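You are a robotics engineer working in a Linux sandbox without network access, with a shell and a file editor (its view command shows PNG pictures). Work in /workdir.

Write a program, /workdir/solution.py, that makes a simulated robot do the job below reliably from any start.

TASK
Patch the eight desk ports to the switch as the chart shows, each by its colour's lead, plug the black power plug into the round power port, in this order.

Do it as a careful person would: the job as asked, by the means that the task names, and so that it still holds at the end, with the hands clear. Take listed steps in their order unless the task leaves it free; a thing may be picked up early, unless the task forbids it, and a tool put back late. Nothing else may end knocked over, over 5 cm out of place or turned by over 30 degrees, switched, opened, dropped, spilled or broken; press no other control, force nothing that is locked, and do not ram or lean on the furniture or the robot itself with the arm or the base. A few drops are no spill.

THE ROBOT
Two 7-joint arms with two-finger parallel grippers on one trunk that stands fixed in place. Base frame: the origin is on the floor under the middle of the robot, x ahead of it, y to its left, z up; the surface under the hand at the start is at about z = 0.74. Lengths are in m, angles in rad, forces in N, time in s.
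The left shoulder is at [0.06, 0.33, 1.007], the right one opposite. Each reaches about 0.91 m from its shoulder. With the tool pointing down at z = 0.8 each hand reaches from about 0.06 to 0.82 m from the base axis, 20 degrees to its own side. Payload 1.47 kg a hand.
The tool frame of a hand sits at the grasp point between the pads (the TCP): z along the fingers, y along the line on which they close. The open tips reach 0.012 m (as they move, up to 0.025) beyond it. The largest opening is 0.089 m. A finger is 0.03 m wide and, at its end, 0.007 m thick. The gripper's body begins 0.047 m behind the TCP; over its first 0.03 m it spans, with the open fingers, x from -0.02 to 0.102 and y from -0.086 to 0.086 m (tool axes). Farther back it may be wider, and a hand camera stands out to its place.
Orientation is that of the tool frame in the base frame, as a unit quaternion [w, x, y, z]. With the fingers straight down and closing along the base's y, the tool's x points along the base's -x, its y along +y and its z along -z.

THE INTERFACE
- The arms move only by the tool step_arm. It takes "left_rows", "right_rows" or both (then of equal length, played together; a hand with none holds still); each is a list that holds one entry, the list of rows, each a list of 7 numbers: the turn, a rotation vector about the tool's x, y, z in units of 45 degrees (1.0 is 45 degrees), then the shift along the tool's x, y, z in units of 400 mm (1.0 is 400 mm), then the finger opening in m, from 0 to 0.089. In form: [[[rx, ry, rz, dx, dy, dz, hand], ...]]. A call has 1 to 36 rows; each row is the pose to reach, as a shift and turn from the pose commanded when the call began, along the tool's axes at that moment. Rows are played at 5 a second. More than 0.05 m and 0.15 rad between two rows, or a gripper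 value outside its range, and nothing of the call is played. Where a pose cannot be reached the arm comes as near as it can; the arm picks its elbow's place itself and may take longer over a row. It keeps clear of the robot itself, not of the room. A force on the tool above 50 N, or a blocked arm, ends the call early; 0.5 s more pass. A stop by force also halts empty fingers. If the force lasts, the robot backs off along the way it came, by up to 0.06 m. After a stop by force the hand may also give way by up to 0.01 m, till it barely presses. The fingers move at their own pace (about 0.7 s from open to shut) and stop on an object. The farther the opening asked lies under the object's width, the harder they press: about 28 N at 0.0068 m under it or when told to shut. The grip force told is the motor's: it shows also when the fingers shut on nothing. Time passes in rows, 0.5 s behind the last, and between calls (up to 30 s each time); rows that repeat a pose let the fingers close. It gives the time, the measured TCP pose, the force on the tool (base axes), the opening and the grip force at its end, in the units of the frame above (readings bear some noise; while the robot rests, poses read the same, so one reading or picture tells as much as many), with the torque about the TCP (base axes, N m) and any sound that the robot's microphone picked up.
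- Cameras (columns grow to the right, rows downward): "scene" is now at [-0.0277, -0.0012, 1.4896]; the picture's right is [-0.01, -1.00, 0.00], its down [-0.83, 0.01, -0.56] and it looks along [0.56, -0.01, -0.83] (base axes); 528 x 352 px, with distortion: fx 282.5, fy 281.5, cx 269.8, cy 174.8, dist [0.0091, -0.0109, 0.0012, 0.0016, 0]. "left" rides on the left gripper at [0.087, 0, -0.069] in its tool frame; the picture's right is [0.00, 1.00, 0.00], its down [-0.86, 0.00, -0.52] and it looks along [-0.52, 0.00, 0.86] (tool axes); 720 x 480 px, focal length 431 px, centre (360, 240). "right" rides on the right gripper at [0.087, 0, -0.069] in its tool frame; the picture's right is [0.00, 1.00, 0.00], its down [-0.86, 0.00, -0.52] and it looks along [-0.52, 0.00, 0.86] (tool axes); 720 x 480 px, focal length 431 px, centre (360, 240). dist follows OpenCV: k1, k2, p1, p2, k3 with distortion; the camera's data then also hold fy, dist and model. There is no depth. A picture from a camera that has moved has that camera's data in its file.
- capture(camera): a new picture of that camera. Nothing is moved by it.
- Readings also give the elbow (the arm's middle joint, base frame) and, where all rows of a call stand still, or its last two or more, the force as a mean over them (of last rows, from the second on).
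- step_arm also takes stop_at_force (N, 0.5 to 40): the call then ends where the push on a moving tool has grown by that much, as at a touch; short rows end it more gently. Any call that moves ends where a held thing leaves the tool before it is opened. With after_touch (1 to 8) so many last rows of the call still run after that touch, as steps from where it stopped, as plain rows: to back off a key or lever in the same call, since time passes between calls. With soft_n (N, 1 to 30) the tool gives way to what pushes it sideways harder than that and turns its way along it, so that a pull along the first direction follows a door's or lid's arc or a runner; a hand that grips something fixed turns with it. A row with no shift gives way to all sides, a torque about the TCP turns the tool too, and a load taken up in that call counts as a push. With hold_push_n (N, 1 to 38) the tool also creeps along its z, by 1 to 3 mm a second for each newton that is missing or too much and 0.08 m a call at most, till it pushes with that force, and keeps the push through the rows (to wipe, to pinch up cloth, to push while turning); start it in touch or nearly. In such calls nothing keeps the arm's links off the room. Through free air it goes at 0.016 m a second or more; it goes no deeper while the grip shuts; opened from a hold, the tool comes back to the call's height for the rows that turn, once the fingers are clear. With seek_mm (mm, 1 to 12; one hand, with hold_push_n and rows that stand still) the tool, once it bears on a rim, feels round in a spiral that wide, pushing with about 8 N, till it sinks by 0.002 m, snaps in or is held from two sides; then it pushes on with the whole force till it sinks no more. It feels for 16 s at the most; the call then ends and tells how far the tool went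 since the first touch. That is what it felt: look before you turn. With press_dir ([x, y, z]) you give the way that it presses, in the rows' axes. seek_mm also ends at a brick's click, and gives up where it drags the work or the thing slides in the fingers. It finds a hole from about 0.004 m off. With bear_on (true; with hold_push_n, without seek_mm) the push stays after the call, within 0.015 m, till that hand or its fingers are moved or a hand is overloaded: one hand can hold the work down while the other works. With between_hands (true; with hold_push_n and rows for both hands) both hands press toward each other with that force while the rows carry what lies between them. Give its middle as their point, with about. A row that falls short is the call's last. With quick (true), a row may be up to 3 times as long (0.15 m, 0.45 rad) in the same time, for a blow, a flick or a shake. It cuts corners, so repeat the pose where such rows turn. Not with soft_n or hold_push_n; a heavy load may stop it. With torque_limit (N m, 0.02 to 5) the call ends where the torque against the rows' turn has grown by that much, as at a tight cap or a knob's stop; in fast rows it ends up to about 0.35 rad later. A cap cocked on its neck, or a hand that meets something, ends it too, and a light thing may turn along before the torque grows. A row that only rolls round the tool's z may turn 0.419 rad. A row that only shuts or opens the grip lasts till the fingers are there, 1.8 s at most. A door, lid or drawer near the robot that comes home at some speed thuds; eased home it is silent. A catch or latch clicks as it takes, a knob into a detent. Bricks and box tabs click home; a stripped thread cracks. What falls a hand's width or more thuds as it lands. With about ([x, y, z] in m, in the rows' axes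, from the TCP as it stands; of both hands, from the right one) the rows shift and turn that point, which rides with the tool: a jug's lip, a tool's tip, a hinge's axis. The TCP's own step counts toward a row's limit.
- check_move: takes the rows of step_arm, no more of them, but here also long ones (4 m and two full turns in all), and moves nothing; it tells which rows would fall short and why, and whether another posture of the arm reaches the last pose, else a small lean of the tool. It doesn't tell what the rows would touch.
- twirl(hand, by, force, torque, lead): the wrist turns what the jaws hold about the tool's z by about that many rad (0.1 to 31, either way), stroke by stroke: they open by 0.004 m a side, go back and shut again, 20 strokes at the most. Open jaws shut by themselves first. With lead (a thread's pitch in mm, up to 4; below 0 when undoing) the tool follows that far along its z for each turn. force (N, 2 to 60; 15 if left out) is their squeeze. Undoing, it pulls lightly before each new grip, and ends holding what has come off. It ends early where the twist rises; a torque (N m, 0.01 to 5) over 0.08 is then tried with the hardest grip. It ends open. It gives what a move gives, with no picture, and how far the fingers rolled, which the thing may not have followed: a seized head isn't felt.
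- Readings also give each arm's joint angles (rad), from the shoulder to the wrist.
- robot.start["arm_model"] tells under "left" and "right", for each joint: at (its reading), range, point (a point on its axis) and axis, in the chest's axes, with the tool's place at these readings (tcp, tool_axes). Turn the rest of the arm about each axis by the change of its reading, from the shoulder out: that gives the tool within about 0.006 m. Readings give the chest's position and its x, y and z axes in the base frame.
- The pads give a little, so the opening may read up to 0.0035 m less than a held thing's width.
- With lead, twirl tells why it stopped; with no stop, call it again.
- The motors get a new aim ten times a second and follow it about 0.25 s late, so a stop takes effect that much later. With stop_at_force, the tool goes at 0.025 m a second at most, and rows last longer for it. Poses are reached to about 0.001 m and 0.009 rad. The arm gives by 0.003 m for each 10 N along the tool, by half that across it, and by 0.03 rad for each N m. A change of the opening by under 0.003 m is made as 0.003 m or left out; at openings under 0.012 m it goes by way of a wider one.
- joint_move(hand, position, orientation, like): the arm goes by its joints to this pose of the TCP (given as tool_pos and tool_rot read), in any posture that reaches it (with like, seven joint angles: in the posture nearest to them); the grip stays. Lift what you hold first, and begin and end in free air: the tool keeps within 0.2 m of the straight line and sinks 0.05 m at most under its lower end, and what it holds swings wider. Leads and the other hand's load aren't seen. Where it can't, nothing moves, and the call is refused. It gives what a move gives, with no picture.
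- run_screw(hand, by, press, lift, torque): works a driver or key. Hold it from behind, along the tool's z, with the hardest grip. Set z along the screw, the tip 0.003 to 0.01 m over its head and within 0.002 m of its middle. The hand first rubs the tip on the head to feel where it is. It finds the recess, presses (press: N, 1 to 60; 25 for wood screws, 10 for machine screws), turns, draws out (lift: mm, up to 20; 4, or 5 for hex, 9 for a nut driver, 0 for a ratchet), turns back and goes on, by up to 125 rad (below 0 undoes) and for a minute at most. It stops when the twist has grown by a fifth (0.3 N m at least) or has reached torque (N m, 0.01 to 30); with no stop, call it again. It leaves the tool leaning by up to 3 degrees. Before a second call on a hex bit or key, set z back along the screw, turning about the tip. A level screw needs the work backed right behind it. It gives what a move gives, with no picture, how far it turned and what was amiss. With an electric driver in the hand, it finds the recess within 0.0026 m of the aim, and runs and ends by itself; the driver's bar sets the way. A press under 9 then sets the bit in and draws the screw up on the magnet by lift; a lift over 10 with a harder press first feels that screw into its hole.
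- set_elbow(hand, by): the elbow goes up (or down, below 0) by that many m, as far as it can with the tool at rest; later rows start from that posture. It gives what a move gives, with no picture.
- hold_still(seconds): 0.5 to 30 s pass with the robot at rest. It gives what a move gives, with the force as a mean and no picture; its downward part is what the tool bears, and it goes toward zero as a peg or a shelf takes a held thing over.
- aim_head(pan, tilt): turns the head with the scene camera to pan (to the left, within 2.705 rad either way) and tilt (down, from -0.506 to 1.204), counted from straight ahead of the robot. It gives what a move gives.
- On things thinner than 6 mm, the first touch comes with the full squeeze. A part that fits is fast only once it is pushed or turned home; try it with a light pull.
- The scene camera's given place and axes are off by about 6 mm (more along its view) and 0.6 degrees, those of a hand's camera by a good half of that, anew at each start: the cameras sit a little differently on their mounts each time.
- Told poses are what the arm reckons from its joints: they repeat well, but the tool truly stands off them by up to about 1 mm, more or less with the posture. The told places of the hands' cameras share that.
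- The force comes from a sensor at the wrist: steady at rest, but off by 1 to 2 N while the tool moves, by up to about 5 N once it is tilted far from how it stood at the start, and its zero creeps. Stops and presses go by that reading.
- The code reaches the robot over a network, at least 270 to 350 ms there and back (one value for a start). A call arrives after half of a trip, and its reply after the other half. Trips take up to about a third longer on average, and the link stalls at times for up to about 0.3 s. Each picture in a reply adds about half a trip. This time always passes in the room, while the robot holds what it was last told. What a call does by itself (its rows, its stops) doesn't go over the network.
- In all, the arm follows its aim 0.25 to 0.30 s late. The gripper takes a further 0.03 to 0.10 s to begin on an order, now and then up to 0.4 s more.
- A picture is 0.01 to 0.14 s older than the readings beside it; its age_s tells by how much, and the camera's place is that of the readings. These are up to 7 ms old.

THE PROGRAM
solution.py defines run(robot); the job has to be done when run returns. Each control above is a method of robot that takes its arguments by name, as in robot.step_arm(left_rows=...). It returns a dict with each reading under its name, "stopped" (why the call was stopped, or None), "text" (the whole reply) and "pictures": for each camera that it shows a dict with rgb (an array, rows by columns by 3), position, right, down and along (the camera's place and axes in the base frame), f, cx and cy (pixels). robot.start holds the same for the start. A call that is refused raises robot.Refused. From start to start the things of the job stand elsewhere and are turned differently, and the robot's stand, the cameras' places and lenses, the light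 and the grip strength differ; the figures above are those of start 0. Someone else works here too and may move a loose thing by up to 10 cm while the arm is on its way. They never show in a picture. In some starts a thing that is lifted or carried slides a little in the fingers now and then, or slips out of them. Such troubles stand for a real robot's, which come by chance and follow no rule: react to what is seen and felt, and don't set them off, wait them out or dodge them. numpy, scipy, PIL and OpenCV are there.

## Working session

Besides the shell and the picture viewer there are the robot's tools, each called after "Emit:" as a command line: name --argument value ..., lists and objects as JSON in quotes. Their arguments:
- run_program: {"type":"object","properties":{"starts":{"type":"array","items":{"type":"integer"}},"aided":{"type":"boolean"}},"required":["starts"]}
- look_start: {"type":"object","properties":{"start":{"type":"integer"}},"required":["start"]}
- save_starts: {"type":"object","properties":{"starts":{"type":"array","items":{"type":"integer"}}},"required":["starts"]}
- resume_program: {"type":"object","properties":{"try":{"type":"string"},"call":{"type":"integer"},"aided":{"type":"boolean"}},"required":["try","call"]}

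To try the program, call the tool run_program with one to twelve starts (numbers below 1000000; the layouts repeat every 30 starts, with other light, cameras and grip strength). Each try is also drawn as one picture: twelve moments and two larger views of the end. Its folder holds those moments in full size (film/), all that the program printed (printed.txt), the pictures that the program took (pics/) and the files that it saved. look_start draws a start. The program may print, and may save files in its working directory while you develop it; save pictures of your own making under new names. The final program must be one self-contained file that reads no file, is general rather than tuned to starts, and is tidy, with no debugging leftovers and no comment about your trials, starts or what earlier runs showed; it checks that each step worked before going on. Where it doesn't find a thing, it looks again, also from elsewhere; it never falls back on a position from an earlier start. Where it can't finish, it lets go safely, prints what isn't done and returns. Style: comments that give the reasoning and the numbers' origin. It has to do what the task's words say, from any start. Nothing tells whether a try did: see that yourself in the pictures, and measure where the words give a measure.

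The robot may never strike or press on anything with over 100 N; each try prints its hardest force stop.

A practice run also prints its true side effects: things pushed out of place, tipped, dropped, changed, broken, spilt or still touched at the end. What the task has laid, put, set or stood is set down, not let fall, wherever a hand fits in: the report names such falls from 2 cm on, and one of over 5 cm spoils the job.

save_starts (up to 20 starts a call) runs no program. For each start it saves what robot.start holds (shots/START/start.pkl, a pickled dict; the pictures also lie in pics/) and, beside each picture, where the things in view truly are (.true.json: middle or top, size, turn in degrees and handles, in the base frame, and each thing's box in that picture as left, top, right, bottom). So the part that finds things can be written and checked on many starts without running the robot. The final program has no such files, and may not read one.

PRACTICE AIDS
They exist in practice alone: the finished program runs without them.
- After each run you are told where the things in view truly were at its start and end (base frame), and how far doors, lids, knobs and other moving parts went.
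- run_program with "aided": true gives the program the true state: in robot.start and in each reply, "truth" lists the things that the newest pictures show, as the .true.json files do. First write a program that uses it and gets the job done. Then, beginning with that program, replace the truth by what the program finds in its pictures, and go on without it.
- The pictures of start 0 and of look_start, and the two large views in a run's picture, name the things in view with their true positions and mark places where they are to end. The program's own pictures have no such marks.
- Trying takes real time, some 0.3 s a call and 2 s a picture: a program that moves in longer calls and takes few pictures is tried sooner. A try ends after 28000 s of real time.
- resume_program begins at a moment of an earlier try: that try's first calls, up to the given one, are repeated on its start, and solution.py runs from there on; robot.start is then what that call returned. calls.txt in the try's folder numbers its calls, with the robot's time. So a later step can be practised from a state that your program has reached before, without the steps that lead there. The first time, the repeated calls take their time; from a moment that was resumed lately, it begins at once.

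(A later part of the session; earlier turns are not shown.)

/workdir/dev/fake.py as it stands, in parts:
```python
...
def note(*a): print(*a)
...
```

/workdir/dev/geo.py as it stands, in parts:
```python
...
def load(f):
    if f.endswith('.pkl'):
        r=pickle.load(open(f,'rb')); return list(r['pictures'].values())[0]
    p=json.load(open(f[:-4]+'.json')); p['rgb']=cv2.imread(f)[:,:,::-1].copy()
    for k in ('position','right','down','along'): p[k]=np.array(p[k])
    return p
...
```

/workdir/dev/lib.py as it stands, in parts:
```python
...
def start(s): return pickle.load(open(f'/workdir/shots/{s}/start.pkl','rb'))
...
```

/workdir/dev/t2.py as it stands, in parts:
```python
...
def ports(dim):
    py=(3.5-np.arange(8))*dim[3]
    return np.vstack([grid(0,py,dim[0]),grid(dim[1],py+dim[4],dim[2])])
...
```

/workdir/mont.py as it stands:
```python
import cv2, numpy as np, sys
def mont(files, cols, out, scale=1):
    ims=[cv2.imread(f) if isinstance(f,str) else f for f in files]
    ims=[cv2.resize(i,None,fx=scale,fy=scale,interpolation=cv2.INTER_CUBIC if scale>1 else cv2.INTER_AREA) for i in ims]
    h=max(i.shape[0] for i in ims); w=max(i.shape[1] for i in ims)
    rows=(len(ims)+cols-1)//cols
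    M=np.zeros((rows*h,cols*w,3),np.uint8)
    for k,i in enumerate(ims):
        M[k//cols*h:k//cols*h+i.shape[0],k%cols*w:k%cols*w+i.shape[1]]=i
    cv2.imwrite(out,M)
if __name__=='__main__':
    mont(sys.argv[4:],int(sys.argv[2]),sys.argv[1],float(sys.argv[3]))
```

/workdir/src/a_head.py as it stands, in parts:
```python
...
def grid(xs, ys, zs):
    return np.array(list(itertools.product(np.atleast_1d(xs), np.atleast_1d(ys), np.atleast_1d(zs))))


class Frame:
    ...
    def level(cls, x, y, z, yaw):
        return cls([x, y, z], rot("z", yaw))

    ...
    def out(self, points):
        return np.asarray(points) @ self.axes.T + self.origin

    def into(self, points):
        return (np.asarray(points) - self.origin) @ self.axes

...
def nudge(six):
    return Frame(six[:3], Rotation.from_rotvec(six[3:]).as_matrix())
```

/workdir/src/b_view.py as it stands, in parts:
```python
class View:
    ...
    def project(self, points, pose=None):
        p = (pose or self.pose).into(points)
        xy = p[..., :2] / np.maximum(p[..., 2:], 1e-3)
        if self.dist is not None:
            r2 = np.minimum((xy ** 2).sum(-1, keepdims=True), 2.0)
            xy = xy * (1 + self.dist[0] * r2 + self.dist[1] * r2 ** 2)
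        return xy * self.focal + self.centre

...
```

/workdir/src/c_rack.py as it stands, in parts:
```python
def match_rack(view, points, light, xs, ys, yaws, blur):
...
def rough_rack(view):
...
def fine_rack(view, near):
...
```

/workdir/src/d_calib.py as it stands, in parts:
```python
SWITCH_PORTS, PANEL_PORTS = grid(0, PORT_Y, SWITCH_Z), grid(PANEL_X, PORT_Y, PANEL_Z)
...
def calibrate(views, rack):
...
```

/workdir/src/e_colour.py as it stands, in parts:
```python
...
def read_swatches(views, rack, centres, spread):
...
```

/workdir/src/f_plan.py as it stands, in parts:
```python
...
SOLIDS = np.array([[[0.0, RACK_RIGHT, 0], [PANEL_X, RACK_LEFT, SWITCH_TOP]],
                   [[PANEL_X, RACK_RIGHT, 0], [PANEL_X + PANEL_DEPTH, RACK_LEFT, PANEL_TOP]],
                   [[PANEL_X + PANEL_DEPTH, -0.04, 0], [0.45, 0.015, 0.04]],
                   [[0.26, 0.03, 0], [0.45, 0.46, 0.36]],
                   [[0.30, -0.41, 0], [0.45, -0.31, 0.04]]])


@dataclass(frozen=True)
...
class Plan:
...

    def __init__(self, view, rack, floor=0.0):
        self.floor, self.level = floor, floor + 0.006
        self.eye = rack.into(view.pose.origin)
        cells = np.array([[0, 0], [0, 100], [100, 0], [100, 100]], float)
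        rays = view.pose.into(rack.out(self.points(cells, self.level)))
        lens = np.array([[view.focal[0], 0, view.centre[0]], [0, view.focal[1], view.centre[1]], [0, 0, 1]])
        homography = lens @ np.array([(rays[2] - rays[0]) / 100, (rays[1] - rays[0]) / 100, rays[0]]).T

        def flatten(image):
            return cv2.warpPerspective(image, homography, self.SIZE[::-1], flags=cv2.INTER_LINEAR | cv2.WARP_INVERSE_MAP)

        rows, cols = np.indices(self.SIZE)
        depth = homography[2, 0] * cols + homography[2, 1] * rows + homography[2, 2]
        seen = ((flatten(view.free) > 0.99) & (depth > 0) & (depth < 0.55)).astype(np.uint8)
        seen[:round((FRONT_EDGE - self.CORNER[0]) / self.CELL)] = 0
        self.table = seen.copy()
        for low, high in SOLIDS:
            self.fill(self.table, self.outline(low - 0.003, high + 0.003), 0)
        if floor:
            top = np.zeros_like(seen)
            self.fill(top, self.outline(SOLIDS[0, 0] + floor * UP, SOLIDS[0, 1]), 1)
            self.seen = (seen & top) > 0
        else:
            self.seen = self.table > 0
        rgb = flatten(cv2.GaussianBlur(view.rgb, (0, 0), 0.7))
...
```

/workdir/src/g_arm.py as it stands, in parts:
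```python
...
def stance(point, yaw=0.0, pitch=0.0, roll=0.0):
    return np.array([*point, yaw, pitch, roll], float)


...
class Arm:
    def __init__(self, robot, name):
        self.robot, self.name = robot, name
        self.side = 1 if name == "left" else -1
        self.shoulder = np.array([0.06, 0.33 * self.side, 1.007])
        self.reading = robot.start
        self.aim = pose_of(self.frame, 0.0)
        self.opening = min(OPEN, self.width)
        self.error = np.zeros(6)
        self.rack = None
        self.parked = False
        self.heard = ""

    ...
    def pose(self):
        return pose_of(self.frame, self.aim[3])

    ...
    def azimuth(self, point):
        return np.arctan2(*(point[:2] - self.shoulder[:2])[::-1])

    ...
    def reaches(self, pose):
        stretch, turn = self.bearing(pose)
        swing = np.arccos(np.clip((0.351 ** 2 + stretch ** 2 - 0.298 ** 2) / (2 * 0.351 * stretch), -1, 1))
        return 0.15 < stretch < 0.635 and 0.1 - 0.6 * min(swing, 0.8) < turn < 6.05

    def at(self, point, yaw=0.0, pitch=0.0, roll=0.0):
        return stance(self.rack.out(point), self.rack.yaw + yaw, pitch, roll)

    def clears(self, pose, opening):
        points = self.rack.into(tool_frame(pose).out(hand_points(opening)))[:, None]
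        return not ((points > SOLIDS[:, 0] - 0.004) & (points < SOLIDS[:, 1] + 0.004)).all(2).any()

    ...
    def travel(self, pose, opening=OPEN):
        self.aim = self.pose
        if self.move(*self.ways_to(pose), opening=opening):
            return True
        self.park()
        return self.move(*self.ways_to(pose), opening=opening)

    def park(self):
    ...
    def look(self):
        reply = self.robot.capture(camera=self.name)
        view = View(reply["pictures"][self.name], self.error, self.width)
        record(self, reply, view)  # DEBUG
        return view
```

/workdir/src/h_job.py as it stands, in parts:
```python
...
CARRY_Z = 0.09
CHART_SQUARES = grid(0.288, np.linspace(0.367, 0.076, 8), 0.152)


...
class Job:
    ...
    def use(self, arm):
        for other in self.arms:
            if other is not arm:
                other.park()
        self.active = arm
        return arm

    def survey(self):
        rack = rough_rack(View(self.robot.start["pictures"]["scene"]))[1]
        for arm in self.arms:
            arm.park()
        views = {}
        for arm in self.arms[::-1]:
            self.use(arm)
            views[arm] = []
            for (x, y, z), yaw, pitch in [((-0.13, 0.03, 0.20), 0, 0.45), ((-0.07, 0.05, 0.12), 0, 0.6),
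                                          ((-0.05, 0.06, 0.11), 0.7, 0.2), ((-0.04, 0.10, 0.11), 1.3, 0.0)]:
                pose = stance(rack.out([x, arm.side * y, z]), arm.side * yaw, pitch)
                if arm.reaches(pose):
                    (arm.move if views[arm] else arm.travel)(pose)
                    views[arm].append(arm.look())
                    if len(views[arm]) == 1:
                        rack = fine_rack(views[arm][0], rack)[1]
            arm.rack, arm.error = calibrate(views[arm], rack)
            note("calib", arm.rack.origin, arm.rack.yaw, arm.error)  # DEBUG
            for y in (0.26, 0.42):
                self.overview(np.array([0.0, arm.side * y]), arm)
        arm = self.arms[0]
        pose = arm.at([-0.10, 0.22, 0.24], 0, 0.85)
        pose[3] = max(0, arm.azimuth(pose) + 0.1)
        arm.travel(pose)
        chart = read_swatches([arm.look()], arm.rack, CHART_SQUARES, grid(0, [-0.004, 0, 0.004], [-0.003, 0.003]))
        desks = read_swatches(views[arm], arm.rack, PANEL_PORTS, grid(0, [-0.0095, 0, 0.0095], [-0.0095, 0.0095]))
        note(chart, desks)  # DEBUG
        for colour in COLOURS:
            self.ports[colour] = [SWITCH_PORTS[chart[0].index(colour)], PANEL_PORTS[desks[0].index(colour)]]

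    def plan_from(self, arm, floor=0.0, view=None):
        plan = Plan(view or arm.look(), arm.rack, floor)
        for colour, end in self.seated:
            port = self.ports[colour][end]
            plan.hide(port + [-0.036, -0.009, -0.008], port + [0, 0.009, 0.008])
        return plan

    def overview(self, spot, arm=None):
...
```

```bash
cd /workdir && cat dev/dbg.py dev/lib.py dev/fake.py dev/t9.py tr.sh show.py build.sh
```

```text
import pickle
LOG = open("trace.txt", "w")
SHOTS = []
def note(*a):
    print(*a, file=LOG, flush=True)
def trace(arm):
    r = arm.reading
    miss = arm.pose - arm.aim
    p = arm.pose.copy()
    if arm.rack is not None: p[:3] = arm.rack.into(p[:3])
    note(f"    {arm.name[0]} t={r['clock']} p={p.round(4).tolist()} miss={np.linalg.norm(miss[:3]) * 1000:.1f}/{np.abs(miss[3:]).max():.3f} F={arm.force.tolist()} w={arm.width} q={np.round(r[arm.name + '_joint angles'], 2).tolist()} {r.get('heard', '')} {r['stopped'] or ''}")
def record(arm, reply, view):
    t = reply.get("truth")
    view.truth = t.get("things", t) if isinstance(t, dict) else t
    pic = dict(reply["pictures"][arm.name])
    pic["rgb"] = cv2.imencode(".png", pic["rgb"])[1]
    n = len(SHOTS); SHOTS.append(0)
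    note(f"    shot {n}")
    pickle.dump(dict(pic=pic, hand=arm.name, opening=arm.width, error=arm.error, truth=view.truth, pose=arm.pose,
                     rack=None if arm.rack is None else np.r_[arm.rack.origin, arm.rack.yaw]), open(f"shot{n:03d}.pkl", "wb"))
import glob, pickle, json, sys, time
sys.path.insert(0,'/workdir')
from mont import mont
exec(''.join(open(f).read() for f in sorted(glob.glob('/workdir/src/*.py'))))
np.set_printoptions(precision=4,suppress=True,linewidth=160)
def loadpic(f):
    if f.endswith('.pkl'):
        return list(pickle.load(open(f,'rb'))['pictures'].values())[0]
    p=json.load(open(f[:-4]+'.json')); p['rgb']=cv2.imread(f)[:,:,::-1].copy(); return p
def start(s): return pickle.load(open(f'/workdir/shots/{s}/start.pkl','rb'))
def shot(run,n):
    d=pickle.load(open(f'/workdir/runs/{run}/shot{n:03d}.pkl','rb'))
    d['pic']['rgb']=cv2.imdecode(d['pic']['rgb'],1)
    d['view']=View(d['pic'],d['error'],d['opening'])
    d['bgr']=d['pic']['rgb'][:,:,::-1].copy()
    d['frame']=None if d['rack'] is None else Frame.level(*d['rack'])
    return d
def startshots(starts=range(30)):
    for s in starts:
        st=start(s); rack=rough_rack(View(st['pictures']['scene']))[1]
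        rack=Frame.level(round(rack.origin[0]/0.05+0.15)*0.05,round((rack.origin[1]-0.015)/0.05)*0.05+0.015,TABLE,0)
        for h in ('left','right'):
            t=json.load(open(f'/workdir/shots/{s}/pics/000_{h}.true.json'))['things']
            yield dict(name=f's{s}{h[0]}',view=View(st['pictures'][h],opening=0.089),truth=t,frame=rack,pic=st['pictures'][h],opening=0.089,error=np.zeros(6))
PAL=np.array([[90,90,90],[0,0,255],[0,128,255],[0,255,255],[0,200,0],[255,80,0],[200,0,140],[200,140,255],[255,255,255],[0,0,0]],np.uint8)
def draw(plan,colours=None,labels=False,crop=True):
    im=np.clip(plan.rgb[:,:,::-1]*140,0,255).astype(np.uint8)
    if labels: im=PAL[plan.labels]
    im=np.ascontiguousarray(im); im[~plan.seen]//=2
    for c in colours if colours is not None else LABEL:
        for p in plan.plugs(c):
            q=plan.cells(p.place.out([[-0.013,-0.009,0.006],[0.01,-0.009,0.006],[0.023,0,0.006],[0.01,0.009,0.006],[-0.013,0.009,0.006]]))
            cv2.polylines(im,[np.round(q*16).astype(np.int32)],True,(255,255,0),1,cv2.LINE_AA,4)
            plan.txt=getattr(plan,'txt',[])+[(q[2],'%s%d'%(c[0],p.score*100))]
    im=im[::-1,::-1].copy()
    for q,t in getattr(plan,'txt',[]): cv2.putText(im,t,(int(im.shape[1]-q[0])-12,int(im.shape[0]-q[1])-3),0,0.35,(0,255,255),1)
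    plan.txt=[]
    if crop and plan.seen.any():
        r,c=np.nonzero(plan.seen[::-1,::-1]); im=im[r.min():r.max(),c.min():c.max()]
    return im
exec(open('/workdir/dev/lib.py').read())
def note(*a): print(*a)
class FakeRobot:
    def __init__(s,n): s.start=start(n%30)
def fakejob(n,rack):
    j=Job(FakeRobot(n))
    for a in j.arms: a.rack=rack
    for c,sw,dk in zip(['yellow','blue','red','green','purple','pink','orange','white'],range(8),[1,3,0,2,5,7,4,6]): j.ports[c]=[SWITCH_PORTS[sw],PANEL_PORTS[dk]]
    return j
exec(open('dev/fake.py').read())
for s in (47,34,20,26):
    d=pickle.load(open(f'runs/010_start{s}/data.pkl','rb')); rack=Frame.level(*d['rack'])
    print('#####',s,read_swatches([View(d['lchart'][0],opening=0.089)],rack,CHART_SQUARES,grid(0, [-0.004, 0, 0.004], [-0.003, 0.003])))
    print(read_swatches([View(d[f'lc{k}'][0],opening=0.089) for k in range(4)],rack,PANEL_PORTS,grid(0, [-0.0095, 0, 0.0095], [-0.0095, 0.0095])))
    j=fakejob(s,rack)
    plan=Plan(View(d['ro0'][0],opening=0.089),rack)
    for c in ('white','orange','black'):
        t=time.time()
        plugs=[p for p in plan.plugs(c) if p.score>0.66]; port=j.ports[c][0]
        g=min(j.plug_grips(plan,plugs,c,port),key=lambda g:g.cost,default=None); t1=time.time()
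        g2=min(j.cable_grips(plan,plugs,c),key=lambda g:g.cost,default=None); t2=time.time()
        for g in (g,g2):
            if g:
                sp=g.place and j.staging(plan,g,c,port)
                print(c,g.arm.name,rack.into(g.pose[:3]).round(3),g.pose[3:].round(2),round(g.cost,2),g.direct,g.on_cable,sp and (sp.origin,round(sp.yaw,2)))
        print('  times',round(t1-t,1),round(t2-t1,1),round(time.time()-t2,1))
#!/bin/bash
# tr.sh run from to : compact trace
sed -n "/$2/,/$3/p" runs/$1/trace.txt | sed -E 's/ q=\[[^]]*\]//; s/, /,/g; s/np.float64//g; s/^ +//' | cut -c1-${4:-150}
import sys
exec(open('/workdir/dev/lib.py').read())
run=sys.argv[1]; cols=int(sys.argv[2]); scale=float(sys.argv[3]); ims=[]
for n in sys.argv[4:]:
    im=shot(run,int(n))['bgr'][::-1,::-1].copy()
    im=np.clip(im*min(2.0,150/np.median(im)),0,255).astype(np.uint8)
    cv2.putText(im,n,(5,30),0,1,(0,255,255),2); ims.append(im)
mont(ims,cols,'/workdir/v/a.png',scale)
#!/bin/bash
cd /workdir && cat src/*.py dev/dbg.py "$@" > solution.py && python3 -c "import ast;ast.parse(open('solution.py').read())"
```

```bash
cd /workdir && cat > dev/t10.py <<'E'
exec(open('dev/lib.py').read())
ims=[]
for s in (47,34,20,26):
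    d=pickle.load(open(f'runs/010_start{s}/data.pkl','rb')); rack=Frame.level(*d['rack'])
    v=View(d['lchart'][0],opening=0.089)
    im=d['lchart'][0]['rgb'][:,:,::-1].copy()
    for p in v.project(rack.out(CHART_SQUARES)): cv2.circle(im,tuple(int(x) for x in p),3,(255,255,0),1)
    print(s,d['rack'],rack.into(v.pose.origin), list(d.keys()))
    ims.append(im[::-1,::-1].copy())
mont(ims,2,'v/a.png',1.0)
E
python3 dev/t10.py; for s in 4 17 20 26; do python3 -c "
import json
t=json.load(open('shots/$s/pics/000_scene.true.json'))['things']
for k in t:
    if 'chart' in str(k).lower() or 'rack' in str(k).lower(): print($s,str(k)[:300])
"; done
```

```text
47 [0.5985 0.2135 0.74   0.    ] [-0.1992  0.1845  0.2211] ['lc0', 'lc1', 'lc2', 'lc3', 'lc4', 'lc5', 'lo0', 'lo1', 'lo2', 'lchart', 'rc0', 'rc1', 'rc2', 'rc3', 'rc4', 'ro0', 'ro1', 'ro2', 'scene', 'rack']
34 [ 0.498 -0.183  0.74   0.005] [-0.2043  0.2247  0.2198] ['lc0', 'lc1', 'lc2', 'lc3', 'lc4', 'lc5', 'lo0', 'lo1', 'lo2', 'lchart', 'rc0', 'rc1', 'rc2', 'rc3', 'rc4', 'rc5', 'ro0', 'ro1', 'ro2', 'scene', 'rack']
20 [0.5515 0.115  0.74   0.    ] [-0.2115  0.2099  0.2204] ['lc0', 'lc1', 'lc2', 'lc3', 'lc4', 'lc5', 'lo0', 'lo1', 'lo2', 'lchart', 'rc0', 'rc1', 'rc2', 'rc3', 'rc4', 'rc5', 'ro0', 'ro1', 'ro2', 'scene', 'rack']
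26 [0.4025 0.0165 0.74   0.015 ] [-0.2084  0.2203  0.22  ] ['lc0', 'lc1', 'lc2', 'lc3', 'lc4', 'lc5', 'lo0', 'lo1', 'lo2', 'lchart', 'rc0', 'rc1', 'rc2', 'rc3', 'rc4', 'rc5', 'ro0', 'ro1', 'ro2', 'scene', 'rack']
```

View /workdir/v/a.png

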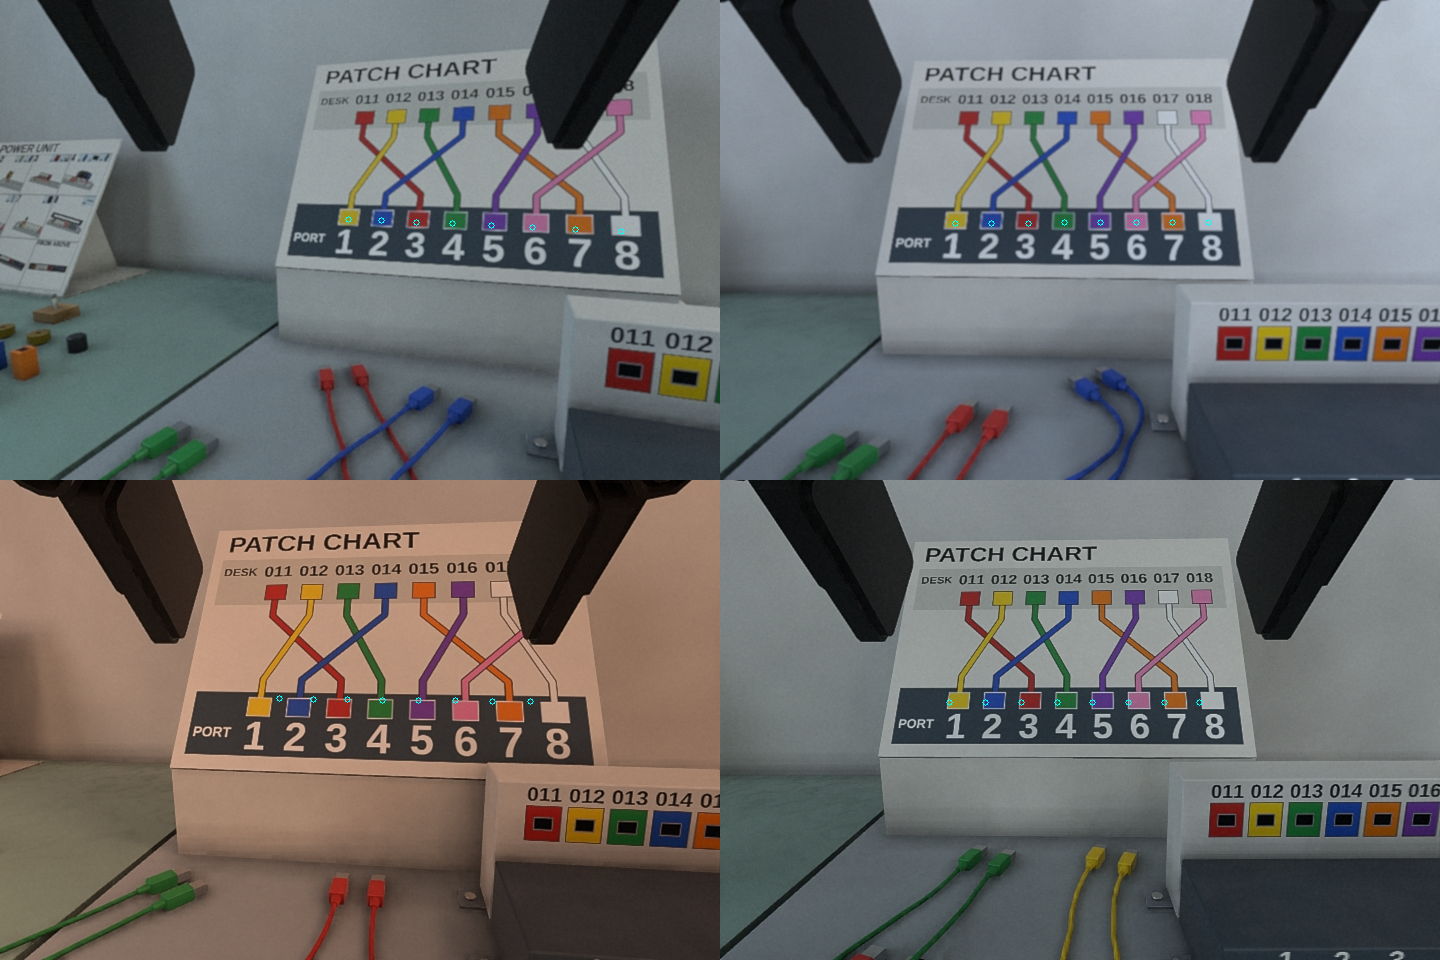

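```bash
cd /workdir && cat > dev/t10.py <<'E'
exec(open('dev/lib.py').read())
P={34:dict(o=(720,0),base=(883,354),bl=(876,276),br=(1254,279),tl=(915,61),tr=(1228,59),s1=(955,222),s8=(1208,222),band_tl=(898,207),band_br=(1240,264),band_bl=(889,262)),
   47:dict(o=(0,0),base=(279,337),bl=(276,267),br=(681,293),tl=(315,66),s1=(348,218),s8=(626,225)),
   20:dict(o=(0,480),base=(178,855),bl=(171,768),tl=(218,532),s1=(259,706),s8=(556,712)),
   26:dict(o=(720,480),base=(885,836),bl=(879,756),br=(1256,757),tl=(915,542),tr=(1228,539),s1=(958,700),s8=(1212,700))}
for s,p in P.items():
    d=pickle.load(open(f'runs/010_start{s}/data.pkl','rb')); rack=Frame.level(*d['rack'])
    v=View(d['lchart'][0],opening=0.089)
    def ray(k):
        px=np.array([719,479])-(np.array(p[k])-p['o'])
        r=rack.axes.T@v.pose.axes@np.r_[(px-v.centre)/v.focal,1]; return r
    e=rack.into(v.pose.origin)
    def hit(k,ax,val): r=ray(k); return e+r*(val-e[ax])/r[ax]
    b=hit('base',2,0); bl=hit('bl',0,b[0]); tl=hit('tl',1,bl[1])
    print(s,'base',b,'bl',bl,'tl',tl, 'br',hit('br',0,b[0]) if 'br' in p else None, 'abs',rack.out(b))
    n=np.cross(tl-bl,[0,1,0])
    for k in p:
        if k[0]=='s' or k.startswith('band'):
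            r=ray(k); print('   ',k,e+r*((bl-e)@n)/(r@n)-b)
E
python3 dev/t10.py
```

```text
34 base [0.2678 0.4535 0.    ] bl [0.2678 0.4535 0.094 ] tl [0.4367 0.4535 0.3604] br [0.2678 0.0259 0.0887] abs [0.7635 0.2718 0.74  ]
    s1 [ 0.0357 -0.0822  0.1502]
    s8 [ 0.035  -0.3828  0.1492]
    band_tl [ 0.0464 -0.0114  0.1673]
    band_br [ 0.0067 -0.4132  0.1046]
    band_bl [ 0.0089 -0.012   0.1081]
47 base [0.2567 0.4499 0.    ] bl [0.2567 0.4505 0.0917] tl [0.3838 0.4505 0.3515] br [0.2567 0.0288 0.1008] abs [0.8552 0.6634 0.74  ]
    s1 [ 0.0297 -0.0838  0.1525]
    s8 [ 0.0321 -0.3786  0.1574]
20 base [0.1807 0.4482 0.    ] bl [0.1807 0.4474 0.0946] tl [0.3274 0.4474 0.3516] br None abs [0.7322 0.5632 0.74  ]
    s1 [ 0.0336 -0.0834  0.1535]
    s8 [ 0.0325 -0.3771  0.1515]
26 base [0.2573 0.4385 0.    ] bl [0.2573 0.4379 0.0949] tl [0.4128 0.4379 0.3532] br [0.2573 0.0173 0.0936] abs [0.6532 0.4589 0.74  ]
    s1 [ 0.0349 -0.0816  0.153 ]
    s8 [ 0.0351 -0.3794  0.1532]
```

```bash
cd /workdir && cat >> src/c_rack.py <<'E'


def on_chart(ys, zs):
    points = grid(0.0, ys, zs)
    points[:, 0] = (points[:, 2] - 0.094) * 0.58
    return points


CHART_PITCH = 0.0424
CHART_Y = (3.5 - np.arange(8)) * CHART_PITCH - 0.02
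CHART_SQUARES = on_chart(CHART_Y, 0.153)


def find_chart(view, rack):
    gaps = np.r_[CHART_Y[0] + np.array([0.06, 0.04]), CHART_Y[0] + (0.5 - np.arange(9)) * CHART_PITCH]
    dark = on_chart(gaps, [0.112, 0.147, 0.160])
    light = np.vstack([on_chart(gaps, [0.099, 0.177]), on_chart([-0.207, 0.205], [0.12, 0.14, 0.16]), CHART_SQUARES])
    level = np.r_[np.zeros(len(dark)), np.ones(len(light) - 8), np.full(8, 0.6)]
    near = rack * Frame.level(0.24, 0.23, 0, 0)
    for span, step, turn in ((0.12, 0.004, 0.02), (0.006, 0.001, 0.005)):
        around = np.arange(-span, span + 1e-6, step)
        score, near = match_rack(view, np.vstack([dark, light]), level, near.origin[0] + around, near.origin[1] + around,
                                 near.yaw + turn * np.arange(-3, 4), 1.0)
    return score, near
E
cat > dev/t10.py <<'E'
exec(open('dev/lib.py').read().replace("np.set_print","CHART_SQUARES = on_chart(CHART_Y, 0.153)\nnp.set_print"))
for s in (47,34,20,26):
    d=pickle.load(open(f'runs/010_start{s}/data.pkl','rb')); rack=Frame.level(*d['rack'])
    v=View(d['lchart'][0],opening=0.089)
    t=time.time(); sc,ch=find_chart(v,rack)
    print(s,round(sc,2),rack.into(ch.origin),round(ch.yaw,3),read_swatches([v],ch,CHART_SQUARES,grid(0, [-0.004, 0, 0.004], [-0.003, 0.003])),time.time()-t)
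for s in range(30):
    v=View(start(s)['pictures']['scene']); rack=rough_rack(v)[1]
    sc,ch=find_chart(v,rack)
    print(s,round(sc,2),rack.origin[:2],rack.into(ch.origin)[:2],round(ch.yaw,3))
E
python3 dev/t10.py
```

```text
47 0.96 [0.264 0.241 0.   ] 0.025 (['yellow', 'blue', 'red', 'green', 'purple', 'pink', 'orange', 'white'], np.float64(0.08765668537503205)) 0.20297861099243164
34 0.95 [0.2661 0.2459 0.    ] -0.045 (['yellow', 'blue', 'red', 'green', 'purple', 'pink', 'orange', 'white'], np.float64(0.09126734484246168)) 0.1879274845123291
20 0.95 [0.196 0.235 0.   ] 0.055 (['yellow', 'blue', 'red', 'green', 'purple', 'pink', 'orange', 'white'], np.float64(0.07482634843634964)) 0.191605806350708
26 0.95 [0.25   0.2289 0.    ] 0.005 (['yellow', 'blue', 'red', 'green', 'purple', 'pink', 'orange', 'white'], np.float64(0.10737916198172447)) 0.22633600234985352
0 0.42 [0.55  0.054] [0.1764 0.1547] -0.01
1 0.32 [ 0.59  -0.018] [0.353 0.279] -0.015
2 0.35 [0.542 0.062] [0.2226 0.224 ] -0.015
3 0.91 [0.534 0.166] [0.212 0.227] 0.07
4 0.4 [ 0.51  -0.178] [0.264 0.238] -0.03
5 0.46 [0.542 0.118] [0.192 0.23 ] 0.045
6 0.55 [0.534 0.11 ] [0.277 0.111] 0.005
7 0.35 [0.59  0.118] [0.201  0.2303] -0.015
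8 0.31 [0.486 0.022] [0.206 0.231] 0.01
9 0.29 [0.598 0.206] [0.2172 0.1833] 0.135
10 0.53 [0.582 0.07 ] [0.24  0.186] 0.045
11 0.56 [0.598 0.046] [0.203 0.245] -0.055
12 0.5 [ 0.542 -0.01 ] [0.19  0.177] -0.055
13 0.52 [0.454 0.078] [0.186 0.245] -0.015
14 0.58 [0.454 0.174] [0.201 0.225] 0.01
15 0.76 [0.558 0.222] [0.284 0.154] 0.02
16 0.57 [0.438 0.086] [0.2979 0.2105] 0.0
17 0.85 [0.59  0.214] [0.264 0.251] 0.02
18 0.81 [0.446 0.07 ] [0.188 0.237] 0.0
19 0.75 [0.55 0.11] [0.241 0.154] -0.065
20 0.4 [0.55  0.126] [0.1974 0.2205] 0.02
21 0.55 [0.542 0.07 ] [0.215 0.199] 0.055
22 0.51 [0.55  0.166] [0.219 0.189] 0.075
23 0.92 [0.598 0.142] [0.209 0.202] -0.045
24 0.64 [0.486 0.118] [0.241 0.249] -0.075
25 0.94 [0.59 0.11] [0.247 0.236] -0.03
26 0.55 [0.398 0.022] [0.262 0.24 ] -0.04
27 0.4 [0.494 0.006] [0.245 0.225] 0.06
28 0.69 [0.59  0.062] [0.253 0.104] -0.005
29 0.44 [0.59  0.118] [0.238 0.19 ] 0.0
```

```bash
cd /workdir && python3 - <<'E'
import re
def sub(f,a,b,n=1):
    s=open(f).read(); assert a in s,(f,a); open(f,'w').write(s.replace(a,b) if n==0 else s.replace(a,b,n))
sub('src/h_job.py','CHART_SQUARES = grid(0.288, np.linspace(0.367, 0.076, 8), 0.152)\n','')
sub('src/f_plan.py','''                   [[0.26, 0.03, 0], [0.45, 0.46, 0.36]],
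                   [[0.30, -0.41, 0], [0.45, -0.31, 0.04]]])
''','''                   [[0.30, -0.41, 0], [0.45, -0.31, 0.04]]])
CHART_STEPS = np.array([[[max(0.0, on_chart(0, z)[0, 0]) - 0.005, -0.215, 0], [0.2, 0.215, z + 0.09]] for z in (0.02, 0.11, 0.19, 0.27)])
''')
sub('src/f_plan.py','def __init__(self, view, rack, floor=0.0):','def __init__(self, view, rack, solids, floor=0.0):')
sub('src/f_plan.py','for low, high in SOLIDS:','for low, high in solids:')
sub('src/g_arm.py','''        self.rack = None
''','''        self.rack = None
        self.solids = np.vstack([SOLIDS, CHART_STEPS + [0.18, 0.235, 0]])
''')
sub('src/g_arm.py','(points > SOLIDS[:, 0] - 0.004) & (points < SOLIDS[:, 1] + 0.004)','(points > self.solids[:, 0] - 0.004) & (points < self.solids[:, 1] + 0.004)')
sub('src/h_job.py','Plan(view or arm.look(), arm.rack, floor)','Plan(view or arm.look(), arm.rack, arm.solids, floor)')
s=open('src/h_job.py').read()
a=s.index('    def survey(self):'); b=s.index('    def plan_from')
s=s[:a]+'''    def measure_rack(self, arm, rack):
        views = []
        for (x, y, z), yaw, pitch in [((-0.13, 0.03, 0.20), 0, 0.45), ((-0.07, 0.05, 0.12), 0, 0.6),
                                      ((-0.05, 0.06, 0.11), 0.7, 0.2), ((-0.04, 0.10, 0.11), 1.3, 0.0)]:
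            pose = stance(rack.out([x, arm.side * y, z]), arm.side * yaw, pitch)
            if arm.reaches(pose):
                (arm.move if views else self.use(arm).travel)(pose)
                views.append(arm.look())
                if len(views) == 1:
                    score, rack = fine_rack(views[0], rack)
                    note("fine", score)  # DEBUG
        arm.rack, arm.error = calibrate(views, rack)
        note("calib", arm.rack.origin, arm.rack.yaw, arm.error)  # DEBUG
        for view in views:
            view.pose = view.told * nudge(arm.error)
        return views

    def read_chart(self, arm):
        for place in ([-0.10, 0.22, 0.24], [-0.06, 0.17, 0.28], [-0.14, 0.27, 0.27]):
            pose = arm.at(place, 0, 0.85)
            pose[3] = max(0, arm.azimuth(pose) + 0.1)
            self.use(arm).travel(pose)
            view = arm.look()
            score, chart = find_chart(view, arm.rack)
            names, doubt = read_swatches([view], chart, CHART_SQUARES, grid(0, [-0.004, 0, 0.004], [-0.003, 0.003]))
            note("chart", score, arm.rack.into(chart.origin), names, doubt)  # DEBUG
            if score > 0.8 and doubt < 0.3:
                for hand in self.arms:
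                    hand.solids = np.vstack([SOLIDS, CHART_STEPS + arm.rack.into(chart.origin)])
                return names

    def survey(self):
        rack = rough_rack(View(self.robot.start["pictures"]["scene"]))[1]
        for arm in self.arms:
            arm.park()
        for arm in self.arms[::-1]:
            views = self.measure_rack(arm, rack)
            rack = arm.rack
            if arm.side > 0:
                chart = self.read_chart(arm)
            for y in (0.42, 0.26):
                self.overview(np.array([0.0, arm.side * y]), arm)
        desks, doubt = read_swatches(views, rack, PANEL_PORTS, grid(0, [-0.0095, 0, 0.0095], [-0.0095, 0.0095]))
        note(desks, doubt)  # DEBUG
        for colour in COLOURS:
            self.ports[colour] = [SWITCH_PORTS[chart.index(colour)], PANEL_PORTS[desks.index(colour)]]

'''+s[b:]
open('src/h_job.py','w').write(s)
E
./build.sh && python3 -c "import solution" && rm -f trace.txt
```

```text
(no output)
```

Emit:
run_program --starts '[30,31,32,33]'

```text
start 30: the program crashed; ended at 68 s after 33 calls; force stops 0; side effects: none; picture: runs/013_start30/film.png
truly, at the start (base frame, m): red patch lead middle [0.423, 0.407, 0.743]; red plug middle [0.546, 0.416, 0.746], turned -93.0 degrees; red plug middle [0.545, 0.383, 0.746], turned -94.0 degrees; yellow patch lead middle [0.391, 0.204, 0.742]; yellow plug middle [0.508, 0.243, 0.746], turned -79.0 degrees; yellow plug middle [0.514, 0.211, 0.746], turned -79.0 degrees; green patch lead middle [0.524, 0.417, 0.743]; green plug middle [0.644, 0.438, 0.746], turned -89.0 degrees; green plug middle [0.648, 0.405, 0.746], turned -88.0 degrees; blue patch lead middle [0.356, 0.356, 0.74]; blue plug middle [0.479, 0.356, 0.746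], turned -97.0 degrees; blue plug middle [0.475, 0.324, 0.746], turned -97.0 degrees; orange patch lead middle [0.51, -0.211, 0.743]; orange plug middle [0.632, -0.229, 0.746], turned -106.0 degrees; orange plug middle [0.623, -0.261, 0.746], turned -106.0 degrees; purple patch lead middle [0.536, -0.459, 0.743]
truly, at the end (base frame, m): red patch lead middle [0.423, 0.407, 0.743]; red plug middle [0.546, 0.416, 0.746], turned -93.0 degrees; red plug middle [0.545, 0.383, 0.746], turned -94.0 degrees; yellow patch lead middle [0.391, 0.204, 0.742]; yellow plug middle [0.508, 0.243, 0.746], turned -79.0 degrees; yellow plug middle [0.514, 0.211, 0.746], turned -79.0 degrees; green patch lead middle [0.524, 0.417, 0.743]; green plug middle [0.644, 0.438, 0.746], turned -89.0 degrees; green plug middle [0.648, 0.405, 0.746], turned -88.0 degrees; blue patch lead middle [0.356, 0.356, 0.74]; blue plug middle [0.479, 0.356, 0.746], turned -97.0 degrees; blue plug middle [0.475, 0.324, 0.746], turned -97.0 degrees; orange patch lead middle [0.51, -0.211, 0.743]; orange plug middle [0.632, -0.229, 0.746], turned -106.0 degrees; orange plug middle [0.623, -0.261, 0.746], turned -106.0 degrees; purple patch lead middle [0.536, -0.459, 0.743]
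Traceback (most recent call last):
  File "solution.py", line 994, in run
    Job(robot).work()
    ~~~~~~~~~~~~~~~^^
  File "solution.py", line 982, in work
    if not self.plug_in(colour, end):
           ~~~~~~~~~~~~^^^^^^^^^^^^^
  File "solution.py", line 942, in plug_in
    note("   grip", grip.arm.name, grip.pose.round(3), "cost %.2f" % grip.cost, "direct" * grip.direct, "cable" * grip.on_cable)  # DEBUG
                                                                                ~~~~~~~~~^~~~~~~~~~~~~
TypeError: can't multiply sequence by non-int of type 'numpy.bool'

start 31: the program crashed; ended at 65 s after 32 calls; force stops 0; side effects: none; picture: runs/013_start31/film.png
truly, at the start (base frame, m): red patch lead middle [0.579, 0.345, 0.743]; red plug middle [0.699, 0.375, 0.746], turned -84.0 degrees; red plug middle [0.703, 0.342, 0.746], turned -84.0 degrees; yellow patch lead middle [0.433, 0.081, 0.742]; yellow plug middle [0.536, 0.148, 0.746], turned -64.0 degrees; yellow plug middle [0.55, 0.119, 0.746], turned -64.0 degrees; green patch lead middle [0.42, 0.47, 0.743]; green plug middle [0.543, 0.457, 0.746], turned -103.0 degrees; green plug middle [0.535, 0.425, 0.746], turned -103.0 degrees; blue patch lead middle [0.424, 0.263, 0.742]; blue plug middle [0.545, 0.29, 0.746], turned -85.0 degrees; blue plug middle [0.548, 0.257, 0.746], turned -85.0 degrees; orange patch lead middle [0.555, -0.275, 0.743]; orange plug middle [0.678, -0.27, 0.746], turned -95.0 degrees; orange plug middle [0.675, -0.303, 0.746], turned -95.0 degrees; purple patch lead middle [0.543, -0.415, 0.743]
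truly, at the end (base frame, m): red patch lead middle [0.579, 0.345, 0.743]; red plug middle [0.699, 0.375, 0.746], turned -84.0 degrees; red plug middle [0.703, 0.342, 0.746], turned -84.0 degrees; yellow patch lead middle [0.433, 0.081, 0.742]; yellow plug middle [0.536, 0.148, 0.746], turned -64.0 degrees; yellow plug middle [0.55, 0.119, 0.746], turned -64.0 degrees; green patch lead middle [0.42, 0.47, 0.743]; green plug middle [0.543, 0.457, 0.746], turned -103.0 degrees; green plug middle [0.535, 0.425, 0.746], turned -103.0 degrees; blue patch lead middle [0.424, 0.263, 0.742]; blue plug middle [0.545, 0.29, 0.746], turned -85.0 degrees; blue plug middle [0.548, 0.257, 0.746], turned -85.0 degrees; orange patch lead middle [0.555, -0.275, 0.743]; orange plug middle [0.678, -0.27, 0.746], turned -95.0 degrees; orange plug middle [0.675, -0.303, 0.746], turned -95.0 degrees; purple patch lead middle [0.543, -0.415, 0.743]
Traceback (most recent call last):
  File "solution.py", line 994, in run
    Job(robot).work()
    ~~~~~~~~~~~~~~~^^
  File "solution.py", line 982, in work
    if not self.plug_in(colour, end):
           ~~~~~~~~~~~~^^^^^^^^^^^^^
  File "solution.py", line 942, in plug_in
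    note("   grip", grip.arm.name, grip.pose.round(3), "cost %.2f" % grip.cost, "direct" * grip.direct, "cable" * grip.on_cable)  # DEBUG
                                                                                ~~~~~~~~~^~~~~~~~~~~~~
TypeError: can't multiply sequence by non-int of type 'numpy.bool'

start 32: the program crashed; ended at 87 s after 44 calls; force stops 0; side effects: none; picture: runs/013_start32/film.png
truly, at the start (base frame, m): red patch lead middle [0.559, 0.284, 0.743]; red plug middle [0.675, 0.325, 0.746], turned -78.0 degrees; red plug middle [0.682, 0.293, 0.746], turned -78.0 degrees; yellow patch lead middle [0.414, 0.216, 0.743]; yellow plug middle [0.534, 0.243, 0.746], turned -81.0 degrees; yellow plug middle [0.536, 0.215, 0.746], turned -83.0 degrees; green patch lead middle [0.464, 0.462, 0.743]; green plug middle [0.584, 0.49, 0.746], turned -85.0 degrees; green plug middle [0.587, 0.457, 0.746], turned -85.0 degrees; blue patch lead middle [0.442, 0.368, 0.743]; blue plug middle [0.565, 0.363, 0.746], turned -100.0 degrees; blue plug middle [0.559, 0.331, 0.746], turned -100.0 degrees; orange patch lead middle [0.416, -0.204, 0.743]; orange plug middle [0.538, -0.219, 0.746], turned -105.0 degrees; orange plug middle [0.53, -0.251, 0.746], turned -105.0 degrees; purple patch lead middle [0.509, -0.406, 0.743]
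truly, at the end (base frame, m): red patch lead middle [0.559, 0.284, 0.743]; red plug middle [0.675, 0.325, 0.746], turned -78.0 degrees; red plug middle [0.682, 0.293, 0.746], turned -78.0 degrees; yellow patch lead middle [0.386, 0.202, 0.742]; yellow plug middle [0.517, 0.236, 0.746], turned -81.0 degrees; yellow plug middle [0.497, 0.168, 0.746], turned -88.0 degrees; green patch lead middle [0.464, 0.462, 0.743]; green plug middle [0.584, 0.49, 0.746], turned -85.0 degrees; green plug middle [0.587, 0.457, 0.746], turned -85.0 degrees; blue patch lead middle [0.442, 0.368, 0.743]; blue plug middle [0.565, 0.363, 0.746], turned -100.0 degrees; blue plug middle [0.559, 0.331, 0.746], turned -100.0 degrees; orange patch lead middle [0.416, -0.204, 0.743]; orange plug middle [0.538, -0.219, 0.746], turned -105.0 degrees; orange plug middle [0.53, -0.251, 0.746], turned -105.0 degrees; purple patch lead middle [0.509, -0.406, 0.743]
Traceback (most recent call last):
  File "solution.py", line 994, in run
    Job(robot).work()
    ~~~~~~~~~~~~~~~^^
  File "solution.py", line 982, in work
    if not self.plug_in(colour, end):
           ~~~~~~~~~~~~^^^^^^^^^^^^^
  File "solution.py", line 942, in plug_in
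    note("   grip", grip.arm.name, grip.pose.round(3), "cost %.2f" % grip.cost, "direct" * grip.direct, "cable" * grip.on_cable)  # DEBUG
                                                                                ~~~~~~~~~^~~~~~~~~~~~~
TypeError: can't multiply sequence by non-int of type 'numpy.bool'

start 33: the program crashed; ended at 67 s after 32 calls; force stops 0; side effects: none; picture: runs/013_start33/film.png
truly, at the start (base frame, m): red patch lead middle [0.436, 0.498, 0.743]; red plug middle [0.557, 0.523, 0.746], turned -86.0 degrees; red plug middle [0.559, 0.49, 0.746], turned -86.0 degrees; yellow patch lead middle [0.435, 0.358, 0.743]; yellow plug middle [0.556, 0.381, 0.746], turned -87.0 degrees; yellow plug middle [0.558, 0.348, 0.746], turned -87.0 degrees; green patch lead middle [0.578, 0.547, 0.743]; green plug middle [0.696, 0.565, 0.746], turned -78.0 degrees; green plug middle [0.703, 0.533, 0.746], turned -78.0 degrees; blue patch lead middle [0.542, 0.453, 0.743]; blue plug middle [0.664, 0.476, 0.746], turned -91.0 degrees; blue plug middle [0.664, 0.443, 0.746], turned -91.0 degrees; orange patch lead middle [0.43, -0.178, 0.744]; orange plug middle [0.54, -0.118, 0.746], turned -68.0 degrees; orange plug middle [0.55, -0.151, 0.746], turned -71.0 degrees; purple patch lead middle [0.412, -0.295, 0.743]
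truly, at the end (base frame, m): red patch lead middle [0.436, 0.498, 0.743]; red plug middle [0.557, 0.523, 0.746], turned -86.0 degrees; red plug middle [0.559, 0.49, 0.746], turned -86.0 degrees; yellow patch lead middle [0.435, 0.358, 0.743]; yellow plug middle [0.556, 0.381, 0.746], turned -87.0 degrees; yellow plug middle [0.558, 0.348, 0.746], turned -87.0 degrees; green patch lead middle [0.578, 0.547, 0.743]; green plug middle [0.696, 0.565, 0.746], turned -78.0 degrees; green plug middle [0.703, 0.533, 0.746], turned -78.0 degrees; blue patch lead middle [0.542, 0.453, 0.743]; blue plug middle [0.664, 0.476, 0.746], turned -91.0 degrees; blue plug middle [0.664, 0.443, 0.746], turned -91.0 degrees; orange patch lead middle [0.43, -0.178, 0.744]; orange plug middle [0.54, -0.118, 0.746], turned -68.0 degrees; orange plug middle [0.55, -0.151, 0.746], turned -71.0 degrees; purple patch lead middle [0.412, -0.295, 0.743]
Traceback (most recent call last):
  File "solution.py", line 994, in run
    Job(robot).work()
    ~~~~~~~~~~~~~~~^^
  File "solution.py", line 982, in work
    if not self.plug_in(colour, end):
           ~~~~~~~~~~~~^^^^^^^^^^^^^
  File "solution.py", line 942, in plug_in
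    note("   grip", grip.arm.name, grip.pose.round(3), "cost %.2f" % grip.cost, "direct" * grip.direct, "cable" * grip.on_cable)  # DEBUG
                                                                                ~~~~~~~~~^~~~~~~~~~~~~
TypeError: can't multiply sequence by non-int of type 'numpy.bool'
```

```bash
cd /workdir && sed -i 's/"direct" \* grip.direct, "cable" \* grip.on_cable/"direct" * int(grip.direct), "cable" * int(grip.on_cable)/' src/h_job.py && ./build.sh && ./tr.sh 013_start32 "" "xxxx" 170 2>/dev/null | head -5; sed -E 's/ q=\[[^]]*\]//; s/, /,/g; s/np.float64//g; s/^ +//' runs/013_start32/trace.txt | cut -c1-170
```

```text
l t=3.2 p=[0.2692,0.5599,1.0498,1.201,0.0022,-0.0039] miss=0.8/0.004 F=[0.0,-0.1,0.2] w=0.0888  
r t=6.8 p=[0.2697,-0.5602,1.0497,-1.1954,0.0017,0.0011] miss=0.5/0.005 F=[0.3,0.4,0.0] w=0.0888  
r t=11.3 p=[0.4222,0.0403,0.9404,-0.007,0.4477,0.0036] miss=2.3/0.007 F=[-0.4,-0.3,-0.5] w=0.0888  
shot 0
fine 0.8331029128548015
r t=13.4 p=[0.477,0.0156,0.8606,-0.0078,0.5967,-0.0018] miss=2.6/0.008 F=[-0.4,-0.3,-0.8] w=0.0888  
shot 1
r t=16.8 p=[0.4967,0.0065,0.8512,-0.7021,0.2003,0.0008] miss=2.6/0.002 F=[-0.1,-0.2,0.0] w=0.0888  
shot 2
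r t=19.6 p=[0.5065,-0.0351,0.8506,-1.3042,-0.0056,0.0008] miss=2.4/0.006 F=[0.0,0.2,0.1] w=0.0888  
shot 3
calib [0.54905366 0.06496047 0.73971229] -0.0012208263092102355 [-0.00225818  0.0040518  -0.00109485  0.00110994  0.00023046  0.00754933]
r t=25.7 p=[-0.0484,-0.4067,0.2216,-0.2487,0.0027,-0.0057] miss=1.8/0.006 F=[0.1,0.2,-0.2] w=0.0888  
shot 4
r t=28.9 p=[-0.0489,-0.2603,0.2206,-0.006,-0.002,-0.0] miss=1.2/0.006 F=[0.1,0.1,-0.2] w=0.0888  
shot 5
r t=31.3 p=[-0.0498,-0.2602,0.2606,-0.006,-0.002,-0.0] miss=0.4/0.006 F=[0.0,0.2,0.0] w=0.0888  
r t=34.6 p=[-0.2788,-0.6256,0.3099,-1.1954,-0.0028,0.0005] miss=0.7/0.005 F=[0.1,-0.2,-0.3] w=0.0888  
l t=39.1 p=[0.4193,0.0957,0.9397,-0.0007,0.4458,-0.006] miss=0.6/0.006 F=[0.0,-0.1,0.0] w=0.0888  
shot 6
fine 0.8389454456871792
l t=41.3 p=[0.4792,0.1137,0.8591,-0.0046,0.5929,0.0014] miss=1.0/0.007 F=[0.1,0.3,-0.3] w=0.0888  
shot 7
l t=44.5 p=[0.499,0.1236,0.8495,0.6993,0.1946,0.0015] miss=0.8/0.005 F=[-0.3,-0.2,0.3] w=0.0888  
shot 8
l t=48.2 p=[0.508,0.1645,0.849,1.2986,-0.0024,0.0068] miss=1.2/0.007 F=[0.1,0.1,0.1] w=0.0888  
shot 9
calib [0.55003257 0.06527508 0.73988751] 0.0055367656593213535 [ 0.00028514  0.00028244 -0.00117238  0.00168834  0.00328836 -0.00345873]
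l t=55.6 p=[-0.1006,0.2192,0.2402,0.0043,0.8539,0.0002] miss=1.0/0.004 F=[0.0,0.2,0.1] w=0.0888  
shot 10
chart 0.9548438352575904 [2.16983742e-01 2.27127391e-01 1.12485641e-04] ['yellow','blue','red','green','purple','pink','orange','white'] 0.07413399110817538
l t=59.6 p=[-0.0426,0.396,0.2196,0.503,-0.0,0.0] miss=1.2/0.005 F=[0.1,0.0,-0.1] w=0.0888  
shot 11
l t=62.9 p=[-0.0498,0.2508,0.2196,0.1904,0.0022,0.0018] miss=0.8/0.002 F=[0.0,0.3,0.0] w=0.0888  
shot 12
['red','yellow','green','blue','orange','purple','white','pink'] 0.1602560561445554
== yellow 0 62.9
l t=66.1 p=[-0.0626,0.1645,0.221,0.0,-0.0,-0.006] miss=1.4/0.006 F=[-0.3,0.1,0.1] w=0.0888  
shot 13
plug [-0.013  0.151  0.   ] 0.15 0.85 0.0052
plug [-0.015  0.178  0.   ] 0.13 0.8 None
grip left [ 0.522  0.217  0.774  0.156  0.277 -0.116] cost 1.85  
spot (array([-0.06 , 0.105, 0.   ]),(0.3))
l t=69.8 p=[-0.0275,0.1518,0.1332,0.157,0.2754,-0.1109] miss=0.8/0.005 F=[-0.3,0.4,0.2] w=0.0888  
shot 14
plug [-0.012  0.15   0.   ] 0.09 0.86 0.0025
plug [-0.014  0.178  0.   ] 0.13 0.88 None
l t=72.0 p=[-0.0262,0.1518,0.0463,0.0919,0.2855,-0.0901] miss=0.8/0.009 F=[-0.4,0.3,0.2] w=0.0228  
l t=73.1 p=[-0.0266,0.1517,0.0475,0.0954,0.2808,-0.1025] miss=1.0/0.004 F=[-0.5,0.2,0.2] w=0.0228  
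l t=75.0 p=[-0.0266,0.1518,0.0322,0.0954,0.2808,-0.1025] miss=1.6/0.004 F=[-1.4,0.5,3.3] w=0.0228  
l t=76.3 p=[-0.0262,0.1523,0.0323,0.0972,0.2808,-0.1007] miss=1.9/0.002 F=[-0.4,1.4,3.0] w=0.0139  
l t=79.4 p=[-0.0751,0.1043,0.0484,0.3082,0.2748,-0.1022] miss=1.3/0.006 F=[-0.4,0.1,-0.2] w=0.0139  
l t=81.0 p=[-0.0753,0.1042,0.0331,0.3082,0.2748,-0.1022] miss=1.2/0.006 F=[-0.2,0.4,-0.1] w=0.0139  
l t=82.4 p=[-0.0754,0.1042,0.0333,0.3082,0.2748,-0.1022] miss=1.4/0.006 F=[-0.3,0.3,0.0] w=0.0223  
l t=83.9 p=[-0.0747,0.1045,0.063,0.3101,0.2727,-0.1021] miss=0.8/0.008 F=[-0.4,0.3,0.1] w=0.0223  
== yellow 0 83.9
l t=86.8 p=[-0.1248,0.1048,0.2204,-0.0,0.002,0.002] miss=0.6/0.002 F=[-0.1,0.0,0.0] w=0.0888  
shot 15
plug [-0.052  0.102  0.   ] 0.02 0.85 0.0025
plug [-0.032  0.171  0.   ] 0.15 0.87 0.0052
```

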